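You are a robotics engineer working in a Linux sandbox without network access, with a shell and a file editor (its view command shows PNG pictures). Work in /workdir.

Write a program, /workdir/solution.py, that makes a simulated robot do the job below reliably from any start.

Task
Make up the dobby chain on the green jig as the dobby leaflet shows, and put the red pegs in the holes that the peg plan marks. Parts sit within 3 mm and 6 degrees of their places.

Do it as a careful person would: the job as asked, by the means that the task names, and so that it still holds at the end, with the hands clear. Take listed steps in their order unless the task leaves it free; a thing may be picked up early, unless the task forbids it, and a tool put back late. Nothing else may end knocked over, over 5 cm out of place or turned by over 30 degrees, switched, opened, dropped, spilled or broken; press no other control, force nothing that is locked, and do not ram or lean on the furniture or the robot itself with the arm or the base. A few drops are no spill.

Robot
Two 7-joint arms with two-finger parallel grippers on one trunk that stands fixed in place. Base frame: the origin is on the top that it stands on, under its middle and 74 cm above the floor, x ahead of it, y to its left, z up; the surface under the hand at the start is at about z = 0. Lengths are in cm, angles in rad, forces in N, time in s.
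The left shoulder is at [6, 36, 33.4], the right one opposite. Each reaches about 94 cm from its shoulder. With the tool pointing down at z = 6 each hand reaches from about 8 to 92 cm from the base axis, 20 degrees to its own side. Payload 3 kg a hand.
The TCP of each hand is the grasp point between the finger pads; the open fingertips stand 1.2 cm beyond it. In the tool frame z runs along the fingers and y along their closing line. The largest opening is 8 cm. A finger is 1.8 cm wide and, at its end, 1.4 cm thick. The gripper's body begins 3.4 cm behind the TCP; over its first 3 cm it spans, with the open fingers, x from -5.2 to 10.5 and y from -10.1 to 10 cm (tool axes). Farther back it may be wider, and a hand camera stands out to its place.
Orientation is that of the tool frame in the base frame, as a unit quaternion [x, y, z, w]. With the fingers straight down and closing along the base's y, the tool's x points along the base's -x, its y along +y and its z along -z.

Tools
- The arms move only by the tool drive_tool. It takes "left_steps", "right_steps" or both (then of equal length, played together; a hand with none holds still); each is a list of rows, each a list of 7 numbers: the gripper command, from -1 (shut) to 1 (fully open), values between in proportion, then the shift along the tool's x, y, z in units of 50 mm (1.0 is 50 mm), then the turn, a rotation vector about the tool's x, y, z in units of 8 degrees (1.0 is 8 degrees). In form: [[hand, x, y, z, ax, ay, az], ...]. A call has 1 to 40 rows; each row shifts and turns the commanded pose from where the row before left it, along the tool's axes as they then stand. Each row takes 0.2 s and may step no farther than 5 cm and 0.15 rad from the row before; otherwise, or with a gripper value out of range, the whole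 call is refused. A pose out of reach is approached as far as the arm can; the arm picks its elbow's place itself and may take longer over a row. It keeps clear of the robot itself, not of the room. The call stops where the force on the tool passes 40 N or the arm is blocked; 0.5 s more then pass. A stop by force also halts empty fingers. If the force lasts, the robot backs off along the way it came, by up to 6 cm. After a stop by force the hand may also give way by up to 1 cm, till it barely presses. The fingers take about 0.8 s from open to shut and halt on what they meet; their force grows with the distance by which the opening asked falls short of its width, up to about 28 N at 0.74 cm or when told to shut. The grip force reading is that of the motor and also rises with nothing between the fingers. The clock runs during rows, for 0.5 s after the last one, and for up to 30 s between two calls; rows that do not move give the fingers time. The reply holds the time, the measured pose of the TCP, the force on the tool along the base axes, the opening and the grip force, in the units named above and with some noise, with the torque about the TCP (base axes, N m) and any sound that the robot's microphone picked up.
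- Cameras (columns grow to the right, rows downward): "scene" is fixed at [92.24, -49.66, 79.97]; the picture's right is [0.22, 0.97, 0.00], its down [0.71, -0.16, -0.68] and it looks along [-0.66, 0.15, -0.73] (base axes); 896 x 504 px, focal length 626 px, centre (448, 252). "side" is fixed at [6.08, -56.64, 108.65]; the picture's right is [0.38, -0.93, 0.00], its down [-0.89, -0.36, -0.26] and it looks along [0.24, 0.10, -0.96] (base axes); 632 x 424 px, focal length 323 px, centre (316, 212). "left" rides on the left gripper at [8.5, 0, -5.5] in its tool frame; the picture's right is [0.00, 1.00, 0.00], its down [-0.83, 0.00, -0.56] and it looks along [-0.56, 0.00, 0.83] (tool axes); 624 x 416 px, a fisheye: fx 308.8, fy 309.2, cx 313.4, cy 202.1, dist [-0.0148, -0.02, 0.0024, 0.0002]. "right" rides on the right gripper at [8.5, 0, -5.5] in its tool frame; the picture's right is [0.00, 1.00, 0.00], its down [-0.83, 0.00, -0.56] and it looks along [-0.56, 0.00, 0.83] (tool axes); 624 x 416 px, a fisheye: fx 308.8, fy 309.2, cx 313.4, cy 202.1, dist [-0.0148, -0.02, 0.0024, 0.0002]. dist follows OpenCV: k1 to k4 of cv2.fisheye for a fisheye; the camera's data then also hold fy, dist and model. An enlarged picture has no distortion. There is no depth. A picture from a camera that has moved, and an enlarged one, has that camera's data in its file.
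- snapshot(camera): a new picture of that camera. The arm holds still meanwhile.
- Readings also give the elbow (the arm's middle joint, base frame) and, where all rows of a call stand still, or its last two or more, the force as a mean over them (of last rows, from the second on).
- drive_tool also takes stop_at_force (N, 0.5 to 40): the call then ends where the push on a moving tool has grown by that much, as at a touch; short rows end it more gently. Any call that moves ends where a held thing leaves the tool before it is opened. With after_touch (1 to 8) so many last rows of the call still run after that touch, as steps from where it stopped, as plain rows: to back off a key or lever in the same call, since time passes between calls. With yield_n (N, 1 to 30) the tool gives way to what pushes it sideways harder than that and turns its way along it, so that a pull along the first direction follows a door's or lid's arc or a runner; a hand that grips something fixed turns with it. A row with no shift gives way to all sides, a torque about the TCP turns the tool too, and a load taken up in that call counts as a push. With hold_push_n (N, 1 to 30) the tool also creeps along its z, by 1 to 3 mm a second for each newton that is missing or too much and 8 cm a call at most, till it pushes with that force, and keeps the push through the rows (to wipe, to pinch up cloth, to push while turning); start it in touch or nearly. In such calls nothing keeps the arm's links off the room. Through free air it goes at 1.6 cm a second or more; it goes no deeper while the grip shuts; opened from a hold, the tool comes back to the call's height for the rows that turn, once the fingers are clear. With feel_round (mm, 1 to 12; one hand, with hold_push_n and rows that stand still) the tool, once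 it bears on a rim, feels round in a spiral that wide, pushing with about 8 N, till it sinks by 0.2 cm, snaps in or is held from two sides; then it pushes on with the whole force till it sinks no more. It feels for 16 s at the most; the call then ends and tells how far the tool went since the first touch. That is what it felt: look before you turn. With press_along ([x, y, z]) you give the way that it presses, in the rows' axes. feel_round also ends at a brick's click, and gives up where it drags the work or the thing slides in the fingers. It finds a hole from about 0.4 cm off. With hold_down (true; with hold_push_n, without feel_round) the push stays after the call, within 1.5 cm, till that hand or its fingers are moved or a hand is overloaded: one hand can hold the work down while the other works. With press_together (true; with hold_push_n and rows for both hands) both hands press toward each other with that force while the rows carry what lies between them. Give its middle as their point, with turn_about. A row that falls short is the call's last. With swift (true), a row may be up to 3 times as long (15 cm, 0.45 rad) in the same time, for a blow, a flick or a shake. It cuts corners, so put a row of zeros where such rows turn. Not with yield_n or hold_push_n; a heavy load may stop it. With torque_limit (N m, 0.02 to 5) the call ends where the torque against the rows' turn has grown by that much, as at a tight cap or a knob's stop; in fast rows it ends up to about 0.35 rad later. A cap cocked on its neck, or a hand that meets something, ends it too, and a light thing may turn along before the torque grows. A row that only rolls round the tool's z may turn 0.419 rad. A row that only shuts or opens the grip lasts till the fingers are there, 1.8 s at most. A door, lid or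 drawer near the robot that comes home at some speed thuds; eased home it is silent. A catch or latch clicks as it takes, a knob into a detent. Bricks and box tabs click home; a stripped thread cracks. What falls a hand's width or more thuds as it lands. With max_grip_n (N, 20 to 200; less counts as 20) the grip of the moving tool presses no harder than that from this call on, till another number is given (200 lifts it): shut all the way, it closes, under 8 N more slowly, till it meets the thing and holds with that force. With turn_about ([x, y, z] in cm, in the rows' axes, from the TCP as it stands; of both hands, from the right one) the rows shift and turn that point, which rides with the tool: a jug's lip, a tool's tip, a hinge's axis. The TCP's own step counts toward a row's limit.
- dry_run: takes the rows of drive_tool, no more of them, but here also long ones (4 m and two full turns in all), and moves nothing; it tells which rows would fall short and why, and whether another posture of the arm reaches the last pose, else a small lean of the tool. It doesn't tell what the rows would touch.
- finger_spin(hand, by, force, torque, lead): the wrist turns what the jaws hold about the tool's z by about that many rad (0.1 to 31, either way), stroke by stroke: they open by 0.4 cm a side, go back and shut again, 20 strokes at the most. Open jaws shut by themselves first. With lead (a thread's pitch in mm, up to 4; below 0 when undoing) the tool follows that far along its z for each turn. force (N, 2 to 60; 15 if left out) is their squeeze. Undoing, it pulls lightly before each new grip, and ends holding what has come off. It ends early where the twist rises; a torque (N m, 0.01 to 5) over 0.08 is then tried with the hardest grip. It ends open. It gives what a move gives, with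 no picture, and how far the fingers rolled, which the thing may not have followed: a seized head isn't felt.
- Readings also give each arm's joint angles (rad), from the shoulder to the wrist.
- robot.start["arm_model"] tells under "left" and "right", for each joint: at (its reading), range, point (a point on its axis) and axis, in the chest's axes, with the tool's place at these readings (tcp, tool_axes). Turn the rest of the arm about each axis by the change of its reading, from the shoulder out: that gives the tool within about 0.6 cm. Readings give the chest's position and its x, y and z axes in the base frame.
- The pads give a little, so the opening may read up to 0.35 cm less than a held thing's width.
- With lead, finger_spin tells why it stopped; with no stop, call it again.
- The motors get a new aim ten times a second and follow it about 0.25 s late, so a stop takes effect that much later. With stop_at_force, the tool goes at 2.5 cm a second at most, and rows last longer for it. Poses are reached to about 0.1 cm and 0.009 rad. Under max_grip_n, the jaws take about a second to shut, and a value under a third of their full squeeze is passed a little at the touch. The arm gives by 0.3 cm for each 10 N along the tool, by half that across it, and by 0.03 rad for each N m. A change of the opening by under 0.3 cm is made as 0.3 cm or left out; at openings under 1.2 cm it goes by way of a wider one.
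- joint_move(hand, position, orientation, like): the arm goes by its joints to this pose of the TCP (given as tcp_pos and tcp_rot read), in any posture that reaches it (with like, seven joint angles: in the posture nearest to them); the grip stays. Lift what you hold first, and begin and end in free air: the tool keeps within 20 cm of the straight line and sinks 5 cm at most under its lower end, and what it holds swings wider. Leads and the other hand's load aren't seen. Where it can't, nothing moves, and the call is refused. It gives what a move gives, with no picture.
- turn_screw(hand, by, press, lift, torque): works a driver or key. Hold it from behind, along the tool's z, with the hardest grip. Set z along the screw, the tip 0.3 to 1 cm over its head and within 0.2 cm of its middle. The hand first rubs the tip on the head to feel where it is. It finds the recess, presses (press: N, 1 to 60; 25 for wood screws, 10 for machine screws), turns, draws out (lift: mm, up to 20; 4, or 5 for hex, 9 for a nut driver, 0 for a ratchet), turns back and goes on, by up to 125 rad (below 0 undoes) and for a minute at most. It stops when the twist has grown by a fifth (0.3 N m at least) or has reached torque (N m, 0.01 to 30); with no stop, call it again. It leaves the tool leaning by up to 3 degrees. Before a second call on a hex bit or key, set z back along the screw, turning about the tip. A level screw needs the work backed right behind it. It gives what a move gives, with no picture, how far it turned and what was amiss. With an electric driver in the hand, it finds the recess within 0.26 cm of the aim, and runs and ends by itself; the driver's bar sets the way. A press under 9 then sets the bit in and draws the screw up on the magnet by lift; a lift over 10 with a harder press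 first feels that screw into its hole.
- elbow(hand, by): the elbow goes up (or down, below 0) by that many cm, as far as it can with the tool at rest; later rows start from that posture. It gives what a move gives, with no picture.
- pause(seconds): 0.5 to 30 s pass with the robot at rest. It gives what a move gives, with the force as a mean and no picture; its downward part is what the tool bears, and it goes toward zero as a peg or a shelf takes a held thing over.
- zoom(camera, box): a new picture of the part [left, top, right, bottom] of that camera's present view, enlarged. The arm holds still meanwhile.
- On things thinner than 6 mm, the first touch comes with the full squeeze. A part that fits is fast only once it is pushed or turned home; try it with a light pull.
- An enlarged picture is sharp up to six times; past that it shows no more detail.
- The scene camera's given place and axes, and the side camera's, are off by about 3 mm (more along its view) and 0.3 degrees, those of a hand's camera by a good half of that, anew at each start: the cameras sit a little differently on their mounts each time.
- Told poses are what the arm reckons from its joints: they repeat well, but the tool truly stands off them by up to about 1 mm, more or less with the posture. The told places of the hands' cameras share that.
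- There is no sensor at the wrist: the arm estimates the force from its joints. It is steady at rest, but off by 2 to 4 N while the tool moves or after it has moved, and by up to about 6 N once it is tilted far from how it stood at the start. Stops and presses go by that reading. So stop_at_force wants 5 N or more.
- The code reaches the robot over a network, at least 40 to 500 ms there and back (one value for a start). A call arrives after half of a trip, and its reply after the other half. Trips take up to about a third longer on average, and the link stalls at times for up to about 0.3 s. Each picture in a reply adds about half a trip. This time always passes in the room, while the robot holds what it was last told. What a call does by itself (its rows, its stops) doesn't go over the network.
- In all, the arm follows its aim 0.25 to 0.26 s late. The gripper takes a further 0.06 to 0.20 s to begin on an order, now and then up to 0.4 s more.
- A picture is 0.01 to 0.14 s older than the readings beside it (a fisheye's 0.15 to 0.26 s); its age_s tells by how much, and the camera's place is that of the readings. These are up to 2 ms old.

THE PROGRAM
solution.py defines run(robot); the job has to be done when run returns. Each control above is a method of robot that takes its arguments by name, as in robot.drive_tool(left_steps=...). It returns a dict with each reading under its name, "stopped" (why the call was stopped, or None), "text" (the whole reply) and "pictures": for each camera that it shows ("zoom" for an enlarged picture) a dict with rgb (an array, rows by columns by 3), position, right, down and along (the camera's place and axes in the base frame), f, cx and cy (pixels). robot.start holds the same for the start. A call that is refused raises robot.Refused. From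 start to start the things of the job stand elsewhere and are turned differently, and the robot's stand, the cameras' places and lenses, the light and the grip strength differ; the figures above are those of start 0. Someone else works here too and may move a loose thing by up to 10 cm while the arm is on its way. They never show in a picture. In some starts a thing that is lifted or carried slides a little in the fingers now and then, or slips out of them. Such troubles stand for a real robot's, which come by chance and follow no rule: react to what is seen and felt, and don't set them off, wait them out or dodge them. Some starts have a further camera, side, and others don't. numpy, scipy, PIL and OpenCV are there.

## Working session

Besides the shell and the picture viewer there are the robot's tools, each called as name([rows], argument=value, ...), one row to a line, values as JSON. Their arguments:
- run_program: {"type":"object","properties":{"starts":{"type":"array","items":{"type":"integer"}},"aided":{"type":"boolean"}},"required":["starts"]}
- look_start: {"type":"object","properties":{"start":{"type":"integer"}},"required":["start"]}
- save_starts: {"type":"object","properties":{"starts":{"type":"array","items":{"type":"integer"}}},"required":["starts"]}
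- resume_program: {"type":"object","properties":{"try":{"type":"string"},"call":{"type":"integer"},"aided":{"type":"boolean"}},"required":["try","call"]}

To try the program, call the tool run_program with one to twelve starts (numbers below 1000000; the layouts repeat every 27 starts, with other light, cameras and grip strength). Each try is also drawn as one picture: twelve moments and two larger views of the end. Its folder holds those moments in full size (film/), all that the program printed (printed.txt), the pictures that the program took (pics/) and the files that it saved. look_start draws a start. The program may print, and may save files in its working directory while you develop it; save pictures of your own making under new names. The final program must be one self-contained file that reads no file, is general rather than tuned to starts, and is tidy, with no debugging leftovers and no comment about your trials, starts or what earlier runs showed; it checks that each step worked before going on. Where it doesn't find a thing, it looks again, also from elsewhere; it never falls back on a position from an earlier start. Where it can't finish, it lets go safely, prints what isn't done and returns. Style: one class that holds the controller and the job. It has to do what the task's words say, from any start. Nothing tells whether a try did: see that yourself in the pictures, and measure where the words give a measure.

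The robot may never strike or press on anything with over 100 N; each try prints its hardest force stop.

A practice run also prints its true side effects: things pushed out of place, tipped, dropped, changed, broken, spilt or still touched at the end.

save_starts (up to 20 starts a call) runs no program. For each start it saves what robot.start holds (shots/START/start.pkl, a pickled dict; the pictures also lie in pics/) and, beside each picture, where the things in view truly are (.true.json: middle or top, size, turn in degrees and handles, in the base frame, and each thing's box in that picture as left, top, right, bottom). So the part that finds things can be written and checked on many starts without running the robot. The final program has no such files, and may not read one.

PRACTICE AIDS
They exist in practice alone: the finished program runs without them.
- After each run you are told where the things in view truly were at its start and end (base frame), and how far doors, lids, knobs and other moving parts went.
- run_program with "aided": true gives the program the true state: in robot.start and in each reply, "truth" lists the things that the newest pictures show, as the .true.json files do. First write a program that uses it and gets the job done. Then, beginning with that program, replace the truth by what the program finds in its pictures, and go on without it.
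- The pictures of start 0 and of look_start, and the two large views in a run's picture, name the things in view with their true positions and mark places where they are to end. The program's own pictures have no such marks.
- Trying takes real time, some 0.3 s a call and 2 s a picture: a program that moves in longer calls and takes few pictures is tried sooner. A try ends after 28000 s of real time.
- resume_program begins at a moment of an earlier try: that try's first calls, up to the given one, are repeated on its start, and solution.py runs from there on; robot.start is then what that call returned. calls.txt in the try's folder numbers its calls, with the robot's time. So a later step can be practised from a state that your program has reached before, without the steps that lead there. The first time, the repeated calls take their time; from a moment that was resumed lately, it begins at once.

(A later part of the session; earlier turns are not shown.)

```bash
cd /workdir && ls src dev | head -120 && cmp solution.py dev/plain_037.py && echo same && wc -l src/*.py
```

```text
dev:
aim.py
base.py
build.sh
c1.py
c2.py
c3.py
c4.py
c5.py
cam.py
d3.py
data.py
data2.py
dbg.py
dry.pkl
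dry2.pkl
e1.py
e2.py
ends.py
ev.sh
exp_dry.py
exp_finger.py
exp_jm.py
exp_jm2.py
exp_survey.py
fixed.pkl
g1.py
g2.py
g3.py
g4.py
h1.py
h2.py
h3.py
i1.py
i2.py
i3.py
i4.py
j1.py
j2.py
j3.py
k1.py
k2.py
k3.py
kin.py
lg.sh
lst.py
m.py
mkres.py
mock.py
n1.py
n2.py
o1.py
o1.txt
o10.py
o2.py
o2.txt
o3.py
o4.py
o5.py
o6.py
o7.py
o8.py
o9.py
p1.py
p10.py
p11.py
p2.py
p3.py
p4.py
p5.py
p6.py
p7.py
p8.py
p9.py
pics.py
pin.pkl
pin.py
pin2.py
plain.py
plain_037.py
q1.py
q10.py
q11.py
q12.py
q2.py
q3.py
q4.py
q5.py
q6.py
q7.py
q8.py
q9.py
r1.py
r2.py
rays.py
res.py
s1.py
sh.py
short.py
sph.py
sph2.py
src_023
src_028
src_033
src_035
src_036
state0.pkl
state1.pkl
state11.pkl
state13.pkl
state15.pkl
state16.pkl
state17.pkl
state21.pkl
state22.pkl
state4.pkl
state6.pkl
state9.pkl
sub.py
t1.py
same
   113 src/10_head.py
   234 src/20_robot.py
   126 src/30_camera.py
   196 src/40_things.py
   313 src/50_finding.py
   245 src/55_handling.py
   184 src/60_motion.py
   200 src/65_seeing.py
   207 src/70_planning.py
   383 src/80_job.py
  2201 total
```

```bash
cd /workdir && cat src/40_things.py && cat src/50_finding.py
```

```text
# ---------------------------------------------------------------- the things of the job

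def ring(radius, z, x=0.0, y=0.0, count=24):
    angles = np.linspace(0, 2 * np.pi, count, endpoint=False)
    return np.c_[x + radius * np.cos(angles), y + radius * np.sin(angles), np.full(count, z)]


def piece(colour, spacing, *corners, normal=None):
    """A convex piece of a model; a flat one has a normal and shows only from that side."""
    return Record(colour=colour, spacing=spacing, corners=np.vstack(corners), normal=normal)


def link_rim(z, inset=0.0):
    return np.vstack([ring(0.43 - inset, z, x, y, 16) for x in (-1.59, 1.59) for y in (-0.16, 0.16)])


LAG_HALF = np.array([10.8, 1.3, 0.9])
PEG_HOLES = np.array([7.0, 4.2, 1.4, -1.4, -4.2, -7.0])
PIN_HOLES = lattice((-9.6, 9.6), (-0.7, 0.7))
LAG_HOLES = ([piece("dark", 0.17, ring(0.38, 0.9, x), normal=Z) for x in PEG_HOLES]
             + [piece("dark", 0.15, ring(0.225, 0.9, x, y), normal=Z) for x, y in PIN_HOLES])
LAG_TOP = [piece("wood", 0.3, lattice((-1, 1), (-1, 1), (1,)) * LAG_HALF, normal=Z)] + LAG_HOLES
# Each part has its origin in its middle and z up as it sits in the chain; long parts lie along x.
MODELS = {
    "lag": [piece("wood", 0.6, lattice((-1, 1), (-1, 1), (-1, 1)) * LAG_HALF)] + LAG_HOLES,
    "link": [piece("brass", 0.2, link_rim(0.2), link_rim(1.07), link_rim(1.11, 0.04)),
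             piece("brass", 0.2, link_rim(1.11, 0.02), normal=Z), piece("brass", 0.2, link_rim(0.2), normal=-Z)]
            + [piece("brass", 0.2, lattice((-1.9, 1.9), (0.59 * side,), (0.2, 1.1)), normal=side * Y)
               for side in (-1, 1)]
            + [piece("warm", 0.2, ring(0.185, 0.2, x, 0, 12), ring(0.185, -0.95, x, 0, 12),
                     ring(0.09, -1.1, x, 0, 12)) for x in (-1.5, 1.5)],
    "peg": [piece("red", 0.12, ring(0.6, -0.4), ring(0.6, 1.66), ring(0.55, 1.76), ring(0.44, 1.8)),
            piece("wood", 0.12, ring(0.35, -0.4), ring(0.35, -1.62), ring(0.2, -1.8))],
    "jig": [piece("green", 1.5, lattice((-11.1, 9.4), (-12.2, 12.2), (0, 1.8))),
            piece("pale", 0.4, lattice((-10.9, -9.05), (-10, 10), (1.8,)), normal=Z)],
    "rack": [piece("brown", 0.8, lattice((-10.5, 10.5), (-3.95, 3.95), (0, 2.3)))]}
# A card's origin is under the middle of its lower edge; x runs back and the face leans that way.
CARD_FACE = shift(z=0.3) @ turn("y", -60)
CARD_SIZES = {"leaflet": (29.7, 42.0), "plan": (20.4, 19.4)}
MODELS.update({name: [piece("pale", 0.8, carry(CARD_FACE, lattice((0, high), (-wide / 2, wide / 2), (0, -0.1))))]
               for name, (high, wide) in CARD_SIZES.items()})
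# The marks of the peg plan: rows from the numbers upward, columns 1 to 6.
PLAN_MARKS = carry(CARD_FACE, lattice(4.8 + 3.47 * np.arange(4), 2.76 * (2.5 - np.arange(6)), (0,)))
# The finger pads of the open hand as its camera sees them, traced on the planes of their faces.
PAD_OUTLINE = np.array([(-0.86, -0.61), (0.79, -1.48), (2.31, -1.48), (2.31, -0.31), (0.74, 1.04),
                        (-0.31, 1.07), (-0.79, 0.79), (-0.89, 0.24)])
PAD_OFFSET = {"right": 0.0, "left": 0.09}
PADS = [piece("dark", 0.15, np.insert(PAD_OUTLINE, 1, side * 4.0, 1)) for side in (-1, 1)]

SLOTS = np.array([-6.6, -2.2, 2.2, 6.6])
BODIES = {
    "lag": [box(np.eye(4), LAG_HALF, 0.4)],
    "link": [block((-2, 2), (-0.6, 0.6), (0.2, 1.1), 0.2), block((-1.75, 1.75), (-0.3, 0.3), (-1.1, 0.6), 0.2)],
    "peg": [block((-0.6, 0.6), (-0.6, 0.6), (-1.9, 2.0), 0.58)],
    "jig": [block((-11.1, 9.4), (-12.2, 12.2), (-1, 1.8)), block((-1.1, 1.1), (-14.2, 14.2), (-1, 0.3)),
            block((-0.5, 0.5), (-13.7, 13.7), (-1, 0.7)),
            block((-8.6, 8.6), (10.9, 12.2), (0, 2.8)), block((-8.6, 8.6), (-12.2, -10.9), (0, 2.8))]
           + [block((x - 0.85, x + 0.85), (y - 1.2, y + 1.2), (0, 2.6))
              for x in (-8.5, -4.4, 0, 4.4, 8.5) for y in (-9.2, 9.2)],
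    "rack": [block((-10.6, 10.6), (-4.05, 4.05), (-1, 2.35))]}
BODIES.update({name: moved(CARD_FACE, [block((-1, high), (-wide / 2, wide / 2), (-3, 0.05))])
               + [block((1, high * 0.6), (-wide / 2, wide / 2), (-1, 1.5))]
               for name, (high, wide) in CARD_SIZES.items()})

# The ways a part may rest, by the height of its coloured body over the ground: that body's
# footprint and the poses that go with it. A pose that reaches below the ground needs a hole.
RESTS = {
    "lag": [(1.8, (21.6, 2.6), [shift(z=0.9), shift(z=0.9) @ turn("x", 180)]
             + [shift(z=1.3) @ turn("x", roll) for roll in (90, -90)])],
    "link": [(1.75, (4.0, 1.2), [shift(z=1.1)]),
             (0.55, (4.0, 1.1), [shift(z=-0.2), shift(z=1.1) @ turn("x", 180)]
              + [turn("z", yaw) @ shift(0, 0.65, 0.59) @ turn("x", 90) for yaw in (0, 180)])],
    "peg": [(2.0, (1.2, 1.2), [shift(z=1.8), shift(z=0.4)]),
            (0.6, (2.2, 1.2), [turn("z", yaw) @ shift(-0.7, 0, 0.6) @ turn("y", 90) for yaw in (0, 180)])]}
KINDS = ("lag", "link", "peg")
COLOURS = {"lag": "wood", "link": "brass", "peg": "red"}
# Turns that leave a part as it was.
SPINS = {kind: np.array([turn("z", yaw) for yaw in range(0, 360, step)])
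         for kind, step in zip(KINDS, (180, 180, 15))}
# Moves after which a part looks much as before.
LINK_FLIP = shift(z=1.3) @ turn("x", 180)
LOOK_ALIKES = {"lag": [shift(1.4 * n) for n in range(-6, 7) if n], "link": [LINK_FLIP], "peg": []}
# Ways in which a part that is propped on something may lean.
LEANS = {"lag": [],
         "link": [shift(z=0.65) @ turn("x", roll) @ shift(z=-0.65) for roll in (-50, 50)]
                 + [turn("y", -25), turn("y", 25)],
         "peg": [shift(z=0.7) @ turn(axis, lean) @ shift(z=-0.7) for axis in "xy" for lean in (-35, 35)]}
PART_BALLS = {"lag": balls_at(lattice(np.linspace(-10, 10, 11), (0,), (0,)), 1.6),
              "link": balls_at(lattice((-1.3, 0, 1.3), (0,), (-0.4, 0.5)), 0.8),
              "peg": balls_at(lattice((0,), (0,), (-1.2, 0, 1.2)), 0.7)}
# How far a part goes down from where it first meets its slot or holes.
SEAT_DEPTH = {"lag": 0.75, "link": 1.3, "peg": 1.4}


def body(*things):
    """The boxes that some parts, or places for parts, take up."""
    return [b for thing in things for b in moved(thing.pose, BODIES[thing.kind])]


def lowest(kind, pose):
    return min(carry(pose, part.corners)[:, 2].min() for part in MODELS[kind])


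TABLE_RESTS = {kind: [rest for _, _, rests in RESTS[kind] for rest in rests if lowest(kind, rest) > -0.1]
               for kind in KINDS}


def grasp_table(kind, *families):
    """Tool poses in a part's frame, without those that only differ by a spin of the part.

    A family gives the faces that the pads hold, points, the closing line, the way down, how far the
    fingers reach down past the point, a penalty and the pitches of the tool about the closing line.
    """
    table = []
    for faces, points, closing, down, reach, penalty, pitches in families:
        for number, pitch, side in product(range(len(points)), pitches, (1, -1)):
            attitude = np.eye(4)
            attitude[:3, :3] = np.c_[np.cross(closing, down) * side, np.multiply(closing, side), down]
            corner = 0.9 * np.abs(turn("y", pitch)[2, :3]).sum()
            pads = shift(*points[number]) @ attitude @ shift(z=reach - corner)
            pose = pads @ turn("y", pitch) @ PADS_TO_TOOL
            if all(np.abs(SPINS[kind] @ known.pose - pose).max((1, 2)).min() > 1e-6 for known in table):
                table.append(Record(pose=pose, pads=pads, pitch=pitch, faces=faces, width=np.ptp(faces @ closing),
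                                    penalty=penalty + 0.6 * number + (pitch / 32) ** 2))
    return sorted(table, key=lambda grasp: grasp.penalty)


# Points on the pairs of faces by which parts can be held.
LAG_FLANKS = lattice(np.linspace(-10.8, 10.8, 37), (-1.3, 1.3), (-0.9, -0.3, 0.3, 0.9))
LAG_FLATS = lattice(np.linspace(-10.8, 10.8, 37), (-1.3, -0.45, 0.45, 1.3), (-0.9, 0.9))
LINK_FLANKS = lattice(np.linspace(-1.6, 1.6, 9), (-0.575, 0.575), (0.2, 0.65, 1.1))
LINK_ENDS = lattice((-2, 2), (-0.1, 0.1), (0.2, 0.65, 1.1))
LINK_FLATS = lattice(np.linspace(-1.2, 1.2, 7), (-0.5, 0, 0.5), (0.25, 1.1))
PEG_HEAD = lattice((0,), (-0.6, 0.6), np.linspace(-0.4, 1.7, 8))
PEG_SHANK = lattice((0,), (-0.35, 0.35), np.linspace(-1.6, -0.8, 5))
PEG_ENDS = lattice((0,), (0,), (-1.8, 1.8))
GRASPS = {
    "lag": grasp_table(
        "lag",
        (LAG_FLANKS, lattice((0, 3, 6, 8), (0,), (0.9,)), Y, -Z, 0.8, 0, (0, -15, 15, 30)),
        (LAG_FLANKS, lattice((3, 6), (0,), (0,)), Y, Z, 0.4, 2, (0, 20)),
        (LAG_FLATS, lattice((3, 6), (0,), (0,)), Z, Y, 0.2, 2, (0, 20))),
    "link": grasp_table(
        "link",
        (LINK_FLANKS, lattice((0, 0.5, 1.05), (0,), (1.1,)), Y, -Z, 0.72, 0, (0, -15, 15, 30, 44)),
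        (LINK_FLANKS, lattice((1.05, 0), (0,), (1.1,)), Y, Z, -0.15, 2.5, (0, -15, 20, 40)),
        (LINK_FLANKS, lattice((1.05, 1.7), (0,), (1.1,)), Y, Z, -0.42, 5, (0,)),
        (LINK_FLANKS, lattice((2,), (0,), (0.68,)), Y, -X, 0.85, 3, (0,)),
        (LINK_ENDS, lattice((0,), (0, 0.5), (1.1,)), X, -Z, 0.72, 2, (0, -15, 15, 30, 44)),
        (LINK_ENDS, lattice((0,), (0, 0.5), (1.1,)), X, Z, -0.15, 1.5, (0, -15, 20, 40)),
        (LINK_ENDS, lattice((0,), (0,), (0.68, 0.2, 1.15)), X, Y, 0.43, 1.5, (0, -15, 20, 40)),
        (LINK_FLATS, lattice((0,), (0,), (0.68,)), Z, Y, 0.43, 2, (0, -15, 20))),
    "peg": grasp_table(
        "peg",
        (PEG_HEAD, lattice((0,), (0,), (1.8,)), Y, -Z, 1.5, 0, (0, -20, -30, 15, 30, 42, 49, 54)),
        (PEG_HEAD, lattice((0,), (0,), (1.8,)), Y, -Z, 0.9, 1.5, (0, 20, 40)),
        (PEG_HEAD, lattice((0,), (0,), (1.1,)), Y, X, 0.46, 0.5, (38, 46, 54)),
        (PEG_HEAD, lattice((0,), (0,), (-0.3,)), Y, X, 0.46, 2, (0, -15, 20, 40, 50)),
        (PEG_SHANK, lattice((0,), (0,), (-1.6,)), Y, X, 0.46, 6, (0, -15, -20, 40)),
        (PEG_ENDS, lattice((0,), (0,), (0,)), Z, X, 0.46, 3.5, (0, 20, 40, 50)))}


def chain_places(jig, marks):
    """Where the parts belong, each with the slots and spots of the holes that take it."""
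    slots = [jig @ shift(x, 0, 2.7) @ turn("z", 90) for x in SLOTS]
    places = [("lag", slot, []) for slot in slots]
    for end, row in product((9.6, -9.6), range(3)):
        places.append(("link", jig @ shift(SLOTS[row] + 2.2, end, 3.4),
                       [(slots[row], (end, -0.7, 0.9)), (slots[row + 1], (end, 0.7, 0.9))]))
    for row, column in np.argwhere(marks):
        places.append(("peg", jig @ shift(SLOTS[row], PEG_HOLES[column], 4.0),
                       [(slots[row], (PEG_HOLES[column], 0, 0.9))]))
    return [Record(kind=kind, pose=pose, holes=holes) for kind, pose, holes in places]


def aligned(kind, pose, like):
    """The pose of a part, spun so as to be as near to another as it can."""
    spun = pose @ SPINS[kind]
    return spun[np.argmax((spun[:, :3, :3] * like[:3, :3]).sum((1, 2)))]


def sits_in(place, pose):
    way, spin = difference(place.pose, aligned(place.kind, pose, place.pose))
    askew = np.linalg.norm(spin[:2] if place.kind == "peg" else spin)
    return (np.hypot(*way[:2]) < 0.6 and abs(way[2]) < 0.4 * SEAT_DEPTH[place.kind]
            and askew < (0.04 if place.kind == "lag" else 0.2))


def unmoved(part, pose):
    """Whether a part that is seen in this pose lies as it did."""
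    if part.place:
        return sits_in(part.place, pose)
    before, now = (carry(either, PART_BALLS[part.kind][:, :3]) for either in (part.pose, pose))
    return cdist(before, now).min(1).max() < 0.4


# ---------------------------------------------------------------- finding things in pictures

def outline(view, pose, model, boxes):
    """Points along a model's visible contours, their outward normals and their pieces."""
    points, normals, owners, first = [], [], [], None
    for number, part in enumerate(model):
        corners = carry(pose, part.corners)
        if part.normal is not None and unit(view.origin - corners[0]) @ pose[:3, :3] @ part.normal < 0.2:
            continue
        cone = ConvexHull(np.vstack([view.origin, corners]), qhull_options="QJ")
        rim = (cone.simplices == 0).any(1)
        if not rim.any():
            continue
        start, end = corners[np.sort(cone.simplices[rim])[:, 1:].T - 1]
        lengths = np.linalg.norm(np.cross(end - start, unit(start - view.origin)), axis=1) + 1e-9
        reached = np.cumsum(lengths)
        along = np.arange(part.spacing / 2, reached[-1], part.spacing)
        edge = np.searchsorted(reached, along)
        spots = end[edge] + (start - end)[edge] * ((reached[edge] - along) / lengths[edge])[:, None]
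        outward = cone.equations[rim, :3]
        free = np.ones(len(spots), bool)
        if first is None:
            first = outward
        elif part.normal is None:
            free = ((spots - view.origin) @ first.T).max(1) > 0.06
        points.append(spots[free])
        normals.append(outward[edge][free])
        owners.append(np.full(free.sum(), number))
    if not points:
        return np.zeros((0, 3)), np.zeros((0, 3)), np.zeros(0, int)
    points, normals, owners = (np.concatenate(values) for values in (points, normals, owners))
    seen = visible(view, points, boxes)
    return points[seen], normals[seen], owners[seen]


def edges_near(view, points, normals, colours, reach):
    """The offsets and strengths of the best few edges along each normal, and their tolerance."""
    pixel = np.linalg.norm(points - view.origin, axis=1) / view.focal[0]
    span = np.maximum(reach / 12, 1.2 * pixel)
    step = np.maximum(reach / 24, span / 3)
    steps = np.arange(-24, 25)
    offsets = steps * step[:, None]
    centre = project(view, points)
    rate = (project(view, points + 0.01 * normals) - centre) / 0.01

    def profile(image, gap, rows=slice(None)):
        places = (offsets + gap * span[:, None])[rows]
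        return sample(image, centre[rows, None] + places[..., None] * rate[rows, None])

    inner, outer = profile(view.smooth, -1), profile(view.smooth, 1)
    change = np.linalg.norm(inner - outer, axis=-1) / (inner.mean((1, 2))[:, None] + 40)
    change = ndimage.gaussian_filter1d(change, 1.0, axis=1)
    agreement = np.zeros_like(change)
    for colour in set(colours):
        rows = colours == colour
        agreement[rows] = profile(view.maps[colour], -2, rows) - profile(view.maps[colour], 2, rows)
    strength = change / (change + 0.2) * (0.2 + 0.8 * ramp(agreement, 0, 0.4))
    before, here, after = change[:, :-2], change[:, 1:-1], change[:, 2:]
    peaks = (here >= before) & (here > after) & (np.abs(offsets[:, 1:-1]) < reach + span[:, None])
    places = offsets[:, 1:-1] + step[:, None] * (before - after) / (2 * (before + after) - 4 * here - 1e-9)
    strength = np.where(peaks, strength[:, 1:-1], 0)
    best = np.argsort(-strength, axis=1)[:, :4]
    return (np.take_along_axis(np.where(peaks, places, 0), best, 1), np.take_along_axis(strength, best, 1),
            np.maximum(span, reach / 6))


def fit(views, pose, model, freedom, reaches, boxes=(), axes=np.eye(3)):
    """Shift and turn a model, about its origin, till its contours lie on edges in the pictures.

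    freedom gives the doubt in each of three shifts (cm) and three turns (degrees) along the
    columns of axes; edges are sought within each of the reaches in turn. Returns the pose, the
    mean match of the contour points from 0 to 1 and their number.
    """
    scale = np.array(freedom) * np.r_[1, 1, 1, np.full(3, np.pi / 180)]
    basis = (np.kron(np.eye(2), axes) * scale)[:, scale > 0]
    random = np.random.default_rng(0)
    total = np.zeros(basis.shape[1])
    names = np.array([part.colour for part in model])
    quality = count = 0
    for reach in reaches:
        found = []
        for view in views:
            points, normals, owners = outline(view, pose, model, boxes)
            if len(points):
                rates = np.c_[normals, np.cross(points - pose[:3, 3], normals)] @ basis
                found.append((rates, *edges_near(view, points, normals, names[owners], reach)))
        if not found:
            return Record(pose=pose, quality=0.0, count=0)
        rates, places, strengths, tolerance = (np.concatenate(values) for values in zip(*found))
        count, rows = len(rates), np.arange(len(rates))
        trials = random.normal(size=(40, len(total))) * np.minimum(1, 0.4 * reach / (rates.std(0) + 1e-9))
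        trials[0] = 0
        for width in (3, 2, 1.4, 1, 1, 1):
            misses = places - (trials @ rates.T)[..., None]
            closeness = 1 / (1 + (misses / (width * tolerance[:, None])) ** 2)
            chosen = (strengths * closeness).argmax(2)
            near = np.take_along_axis(closeness, chosen[..., None], 2)[..., 0]
            match = strengths[rows, chosen] * near
            weights = match * near / (width * tolerance) ** 2
            normal = (weights[:, None] * rates.T) @ rates + 0.5 * np.eye(len(total))
            pull = (weights * places[rows, chosen]) @ rates - 0.5 * total
            trials = np.linalg.solve(normal, pull[..., None])[..., 0]
        best = np.argmax(match.sum(1) - 0.5 * ((trials + total) ** 2).sum(1))
        total, quality = total + trials[best], match[best].mean()
        way = basis @ trials[best]
        pose = shift(*way[:3]) @ pose
        pose[:3, :3] = Rotation.from_rotvec(way[3:]).as_matrix() @ pose[:3, :3]
    return Record(pose=pose, quality=quality, count=count)


def ground_height(points, supports):
    """The height of the highest support under each point."""
    height = np.zeros(points.shape[:-1])
    for b in supports:
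        local = (points - b.pose[:3, 3]) @ b.pose[:3, :3]
        over = np.all(np.abs(local[..., :2]) < b.half[:2], -1)
        height[over] = np.maximum(height[over], b.pose[2, 3] + b.half[2])
    return height


def chart(views, xs, ys, cell, boxes=(), supports=()):
    """A grid over the table, with the weight that each view has in each cell."""
    x, y = np.meshgrid(np.arange(*xs, cell), np.arange(*ys, cell), indexing="ij")
    points = np.stack([x, y, 0 * x], -1)
    points[..., 2] = ground_height(points, supports)
    stride = max(1, int(0.6 / cell))
    coarse = points[::stride, ::stride] + (0, 0, 1.2)
    weights = []
    for view in views:
        steep = ramp(-unit(coarse - view.origin)[..., 2], 0.45, 1.0)
        weight = cv2.erode((steep * visible(view, coarse, boxes)).astype(np.float32), np.ones((3, 3)))
        weights.append(np.kron(weight, np.ones((stride, stride), np.float32))[:len(x), :x.shape[1]])
    return Record(points=points, cell=cell, views=views, weights=weights)


def sweep(grid, colour, height):
    """How much each cell, at this height over its ground, has the colour in the views that see it."""
    total = np.zeros(grid.points.shape[:2], np.float32)
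    for view, weight in zip(grid.views, grid.weights):
        if weight.any():
            part = ndimage.find_objects((weight > 0).astype(int))[0]
            pixels = project(view, grid.points[part] + (0, 0, height))
            total[part] += weight[part] * sample(view.maps[colour], pixels)
    return total / np.maximum(sum(grid.weights), 0.1)


def patches(grid, image, size, rim, yaws, least, most, open_back=False):
    """Poses of the best rectangles of this size that are filled in the image and have an empty rim."""
    half = int((np.hypot(*size) / 2 + 1.5 * rim) / grid.cell)
    x, y = np.mgrid[-half:half + 1, -half:half + 1] * grid.cell
    scores = []
    for yaw in np.radians(yaws):
        along, across = x * np.cos(yaw) + y * np.sin(yaw), y * np.cos(yaw) - x * np.sin(yaw)
        outside = np.maximum(np.abs(along) - size[0] / 2, np.abs(across) - size[1] / 2)
        inside = ramp(outside, grid.cell / 2, -grid.cell / 2)
        around = (outside > rim / 3) & (outside < rim * 4 / 3) & ~(open_back & (along > size[0] / 2))
        scores.append(cv2.filter2D(image, -1, inside / inside.sum() - around / around.sum(),
                                   borderType=cv2.BORDER_CONSTANT))
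    best, yaw = np.max(scores, 0), np.array(yaws)[np.argmax(scores, 0)]
    poses = []
    while len(poses) < most and best.max() > least:
        cell = np.unravel_index(best.argmax(), best.shape)
        poses.append(shift(*grid.points[cell]) @ turn("z", yaw[cell]))
        local = (grid.points - poses[-1][:3, 3]) @ poses[-1][:3, :3]
        best[np.all(np.abs(local[..., :2]) < np.array(size) * 0.6 + 0.5, -1)] = 0
    return poses


def colour_share(views, kind, pose, boxes):
    """How much the middle of a part in this pose shows the part's colour."""
    corners = MODELS[kind][0].corners
    points = carry(pose, (corners + corners.mean(0)) / 2)
    shares = [sample(view.maps[COLOURS[kind]], project(view, points)[None])[0, visible(view, points, boxes)]
              for view in views]
    return np.concatenate(shares + [[0.0]]).mean()


def pin_evidence(views, pose, boxes):
    """Along a link's pins, the number of points that stand out as a streak less those that don't."""
    points = carry(pose, lattice((-1.5, 1.5), (0,), np.linspace(-0.9, -0.05, 6)))
    bar = moved(pose, [block((-1.9, 1.9), (-0.6, 0.6), (0.2, 1.1))])
    evidence = 0.0
    for view in views:
        seen = points[visible(view, points, [*boxes, *bar])]
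        if len(seen):
            across = unit(np.cross(seen - view.origin, pose[:3, 2] + 0.05 * pose[:3, 0]))
            spots = seen[:, None] + across[:, None] * np.array([-0.36, 0.36, -0.11, 0, 0.11])[:, None]
            colours = np.log(sample(view.smooth, project(view, spots)) + 20)
            colours -= 0.6 * colours.mean(-1, keepdims=True)
            streak = ((colours[:, 2:] - colours[:, :1]) * (colours[:, 2:] - colours[:, 1:2])).sum(-1).max(1)
            evidence += (2 * ramp(np.sqrt(np.maximum(streak, 0)), 0.1, 0.4) - 1).sum()
    return evidence


def match(views, kind, pose, freedom, reaches, boxes, axes=np.eye(3)):
    """Fit a part; its quality counts the colour, and a link's pins, as well as the contours."""
    if kind == "peg":
        freedom = np.array(freedom) * np.r_[1, 1, 1, np.abs(pose[:3, 2] @ axes) < 0.9]
    found = fit(views, pose, MODELS[kind], freedom, reaches, boxes, axes)
    found.quality *= ramp(colour_share(views, kind, found.pose, boxes), 0, 0.7) * ramp(found.count, 0, 20)
    if kind == "link":
        lead = pin_evidence(views, found.pose, boxes) - pin_evidence(views, found.pose @ LINK_FLIP, boxes)
        found.quality *= np.interp(lead, (-5, -1.5, 20), (0.3, 1, 1.2))
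    return found


def held_part(view, tool, load):
    """The pose of a part in the fingers, or None where the picture doesn't make it out.

    The pose that is believed stands unless it fits badly and one in which the part has slid fits well.
    """
    def best_of(poses):
        return max((match([view], kind, pose, (0.4, 0.1, 0.4, play, 8, play), (0.8, 0.4, 0.2), (), axes)
                    for pose in poses), key=lambda found: found.quality)

    kind, play, axes, believed = load.kind, 4 * (load.width > 3), tool[:3, :3], tool @ inverse(load.pose)
    firm = match([view], kind, believed, (0.2, 0.08, 0.1, play, 3, play), (0.4, 0.25, 0.2), (), axes)
    if firm.quality < (0.55 if kind == "lag" else 0.33):
        swung = best_of(tool @ shift(z=0.7) @ turn("y", pitch) @ shift(z=-0.7) @ inverse(load.pose)
                        for pitch in (0, -45, -20, 20, 45)).pose
        slid = best_of([swung, *(pose @ alike for pose in (believed, swung) for alike in LOOK_ALIKES[kind])])
        if slid.quality > max(0.43, firm.quality + 0.13):
            return slid.pose
    return firm.pose if firm.quality > 0.22 else None


def facing(views, pose, boxes):
    """The views that look down on a spot."""
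    point = pose[None, :3, 3] + (0, 0, 0.8)
    return [view for view in views if unit(view.origin - point)[0, 2] > 0.5 and visible(view, point, boxes)[0]]


def resting_poses(grid, kind, most, blank=()):
    """Poses in which parts of this kind may rest where the grid shows their colour."""
    poses = []
    for height, size, rests in RESTS[kind]:
        image = sweep(grid, COLOURS[kind], height) * (box_distance(grid.points, blank) > 0)
        yaws = range(0, 180, 180 if size[0] == size[1] else 3 if kind == "lag" else 15)
        for spot in patches(grid, image, size, 0.6, yaws, 0.2, most):
            poses += [spot @ rest for rest in rests if lowest(kind, spot @ rest) > -0.1]
    return poses


def distinct(kind, matches, most, least, cards):
    """The best matches that don't overlap and aren't drawings on the cards.

    A lag counts as upright unless another way fits much better.
    """
    kept = []
    for found in sorted(matches, key=lambda m: -m.quality * (1.4 if kind == "lag" and m.pose[2, 2] > 0.9 else 1)):
        middle = carry(found.pose, MODELS[kind][0].corners).mean(0, keepdims=True)
        taken = [b for other in kept for b in moved(other.pose, BODIES[kind])]
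        free = box_distance(middle, taken)[0] > 0.5 and box_distance(middle * (1, 1, 0), cards)[0] > 0.2
        if found.quality > least and len(kept) < most and free:
            kept.append(found)
    return kept


def find_jig(views):
    grid = chart(views, (0, 60), (-80, 50), 0.5)
    spots = patches(grid, sweep(grid, "green", 1.8), (20.5, 24.4), 3, range(-12, 13, 6), 0.4, 1)
    return spots[0] @ shift(0.85) if spots else None


def find_cards(views, jig):
    """The leaflet and the peg plan, by the lower edges of their faces."""
    x, y = jig[:2, 3]
    grid = chart(views, (x + 10, x + 42), (y - 54, y + 46), 0.4, FIXTURES[1:])
    pale, cards = sweep(grid, "pale", 0.3), {}
    for name, (_, wide) in CARD_SIZES.items():
        for spot in patches(grid, pale, (3, wide), 2, range(-36, 37, 3), 0.2, 1, open_back=True):
            found = fit(views, spot @ shift(-1.5), MODELS[name], (1.5, 1.5, 0, 0, 0, 5), (2.5, 1.0, 0.4), FIXTURES[1:])
            if found.quality > 0.35:
                cards[name] = found.pose
                pale[np.abs(carry(inverse(found.pose), grid.points)[..., 1]) < wide / 2 + 1] = 0
    return cards


def find_racks(views, jig):
    x, y = jig[:2, 3]
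    grid = chart(views, (x - 28, x + 28), (y - 54, y + 20), 0.4, FIXTURES[1:])
    spots = patches(grid, sweep(grid, "brown", 2.3), (21, 7.9), 1.2, range(0, 180, 5), 0.3, 2)
    return [fit(views, spot, MODELS["rack"], (1, 1, 0, 0, 0, 4), (1.0, 0.4), FIXTURES[1:]).pose for spot in spots]


def read_marks(view, plan):
    """Which holes the plan marks, by row and column, or None unless every mark is plain to see."""
    points = carry(plan, PLAN_MARKS[:, None] + ring(0.7, 0) @ CARD_FACE[:3, :3].T)
    red = sample(view.maps["red"], project(view, points)).mean(1)
    if visible(view, points).all() and np.all(np.abs(red - 0.5) > 0.25) and red.max() > 0.5:
        return red.reshape(4, 6) > 0.5
    return None


def settled(kind, pose, supports):
    """A measured pose made exact where it is all but one of the ways to rest on flat ground."""
    ground = ground_height(pose[None, :3, 3], supports)[0]
    for rest in [rest for _, _, rests in RESTS[kind] for rest in rests]:
        spun = pose @ (np.array([turn("z", yaw) for yaw in range(360)]) if kind == "peg" else np.eye(4)[None])
        near = spun[np.argmax(spun[:, 2, :3] @ rest[2, :3])]
        way = near[:3, :3] @ rest[:3, :3].T
        upright = way[2, 2] > np.cos(np.radians(1.5 if kind == "lag" else 6))
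        if upright and abs(pose[2, 3] - ground - rest[2, 3]) < 0.35 and ground + lowest(kind, rest) > -0.1:
            exact = turn("z", yaw_of(way)) @ rest
            exact[:3, 3] = *pose[:2, 3], ground + rest[2, 3]
            return exact
    return shift(z=max(0.0, -lowest(kind, pose))) @ pose


# Spots round the jig over which the table is surveyed.
SURVEY_SPOTS = ((0, 0), (12, -16), (12, -41), (-14, -42), (-16, -17), (-16, 8), (-12, 32), (10, 34), (12, 9))
```

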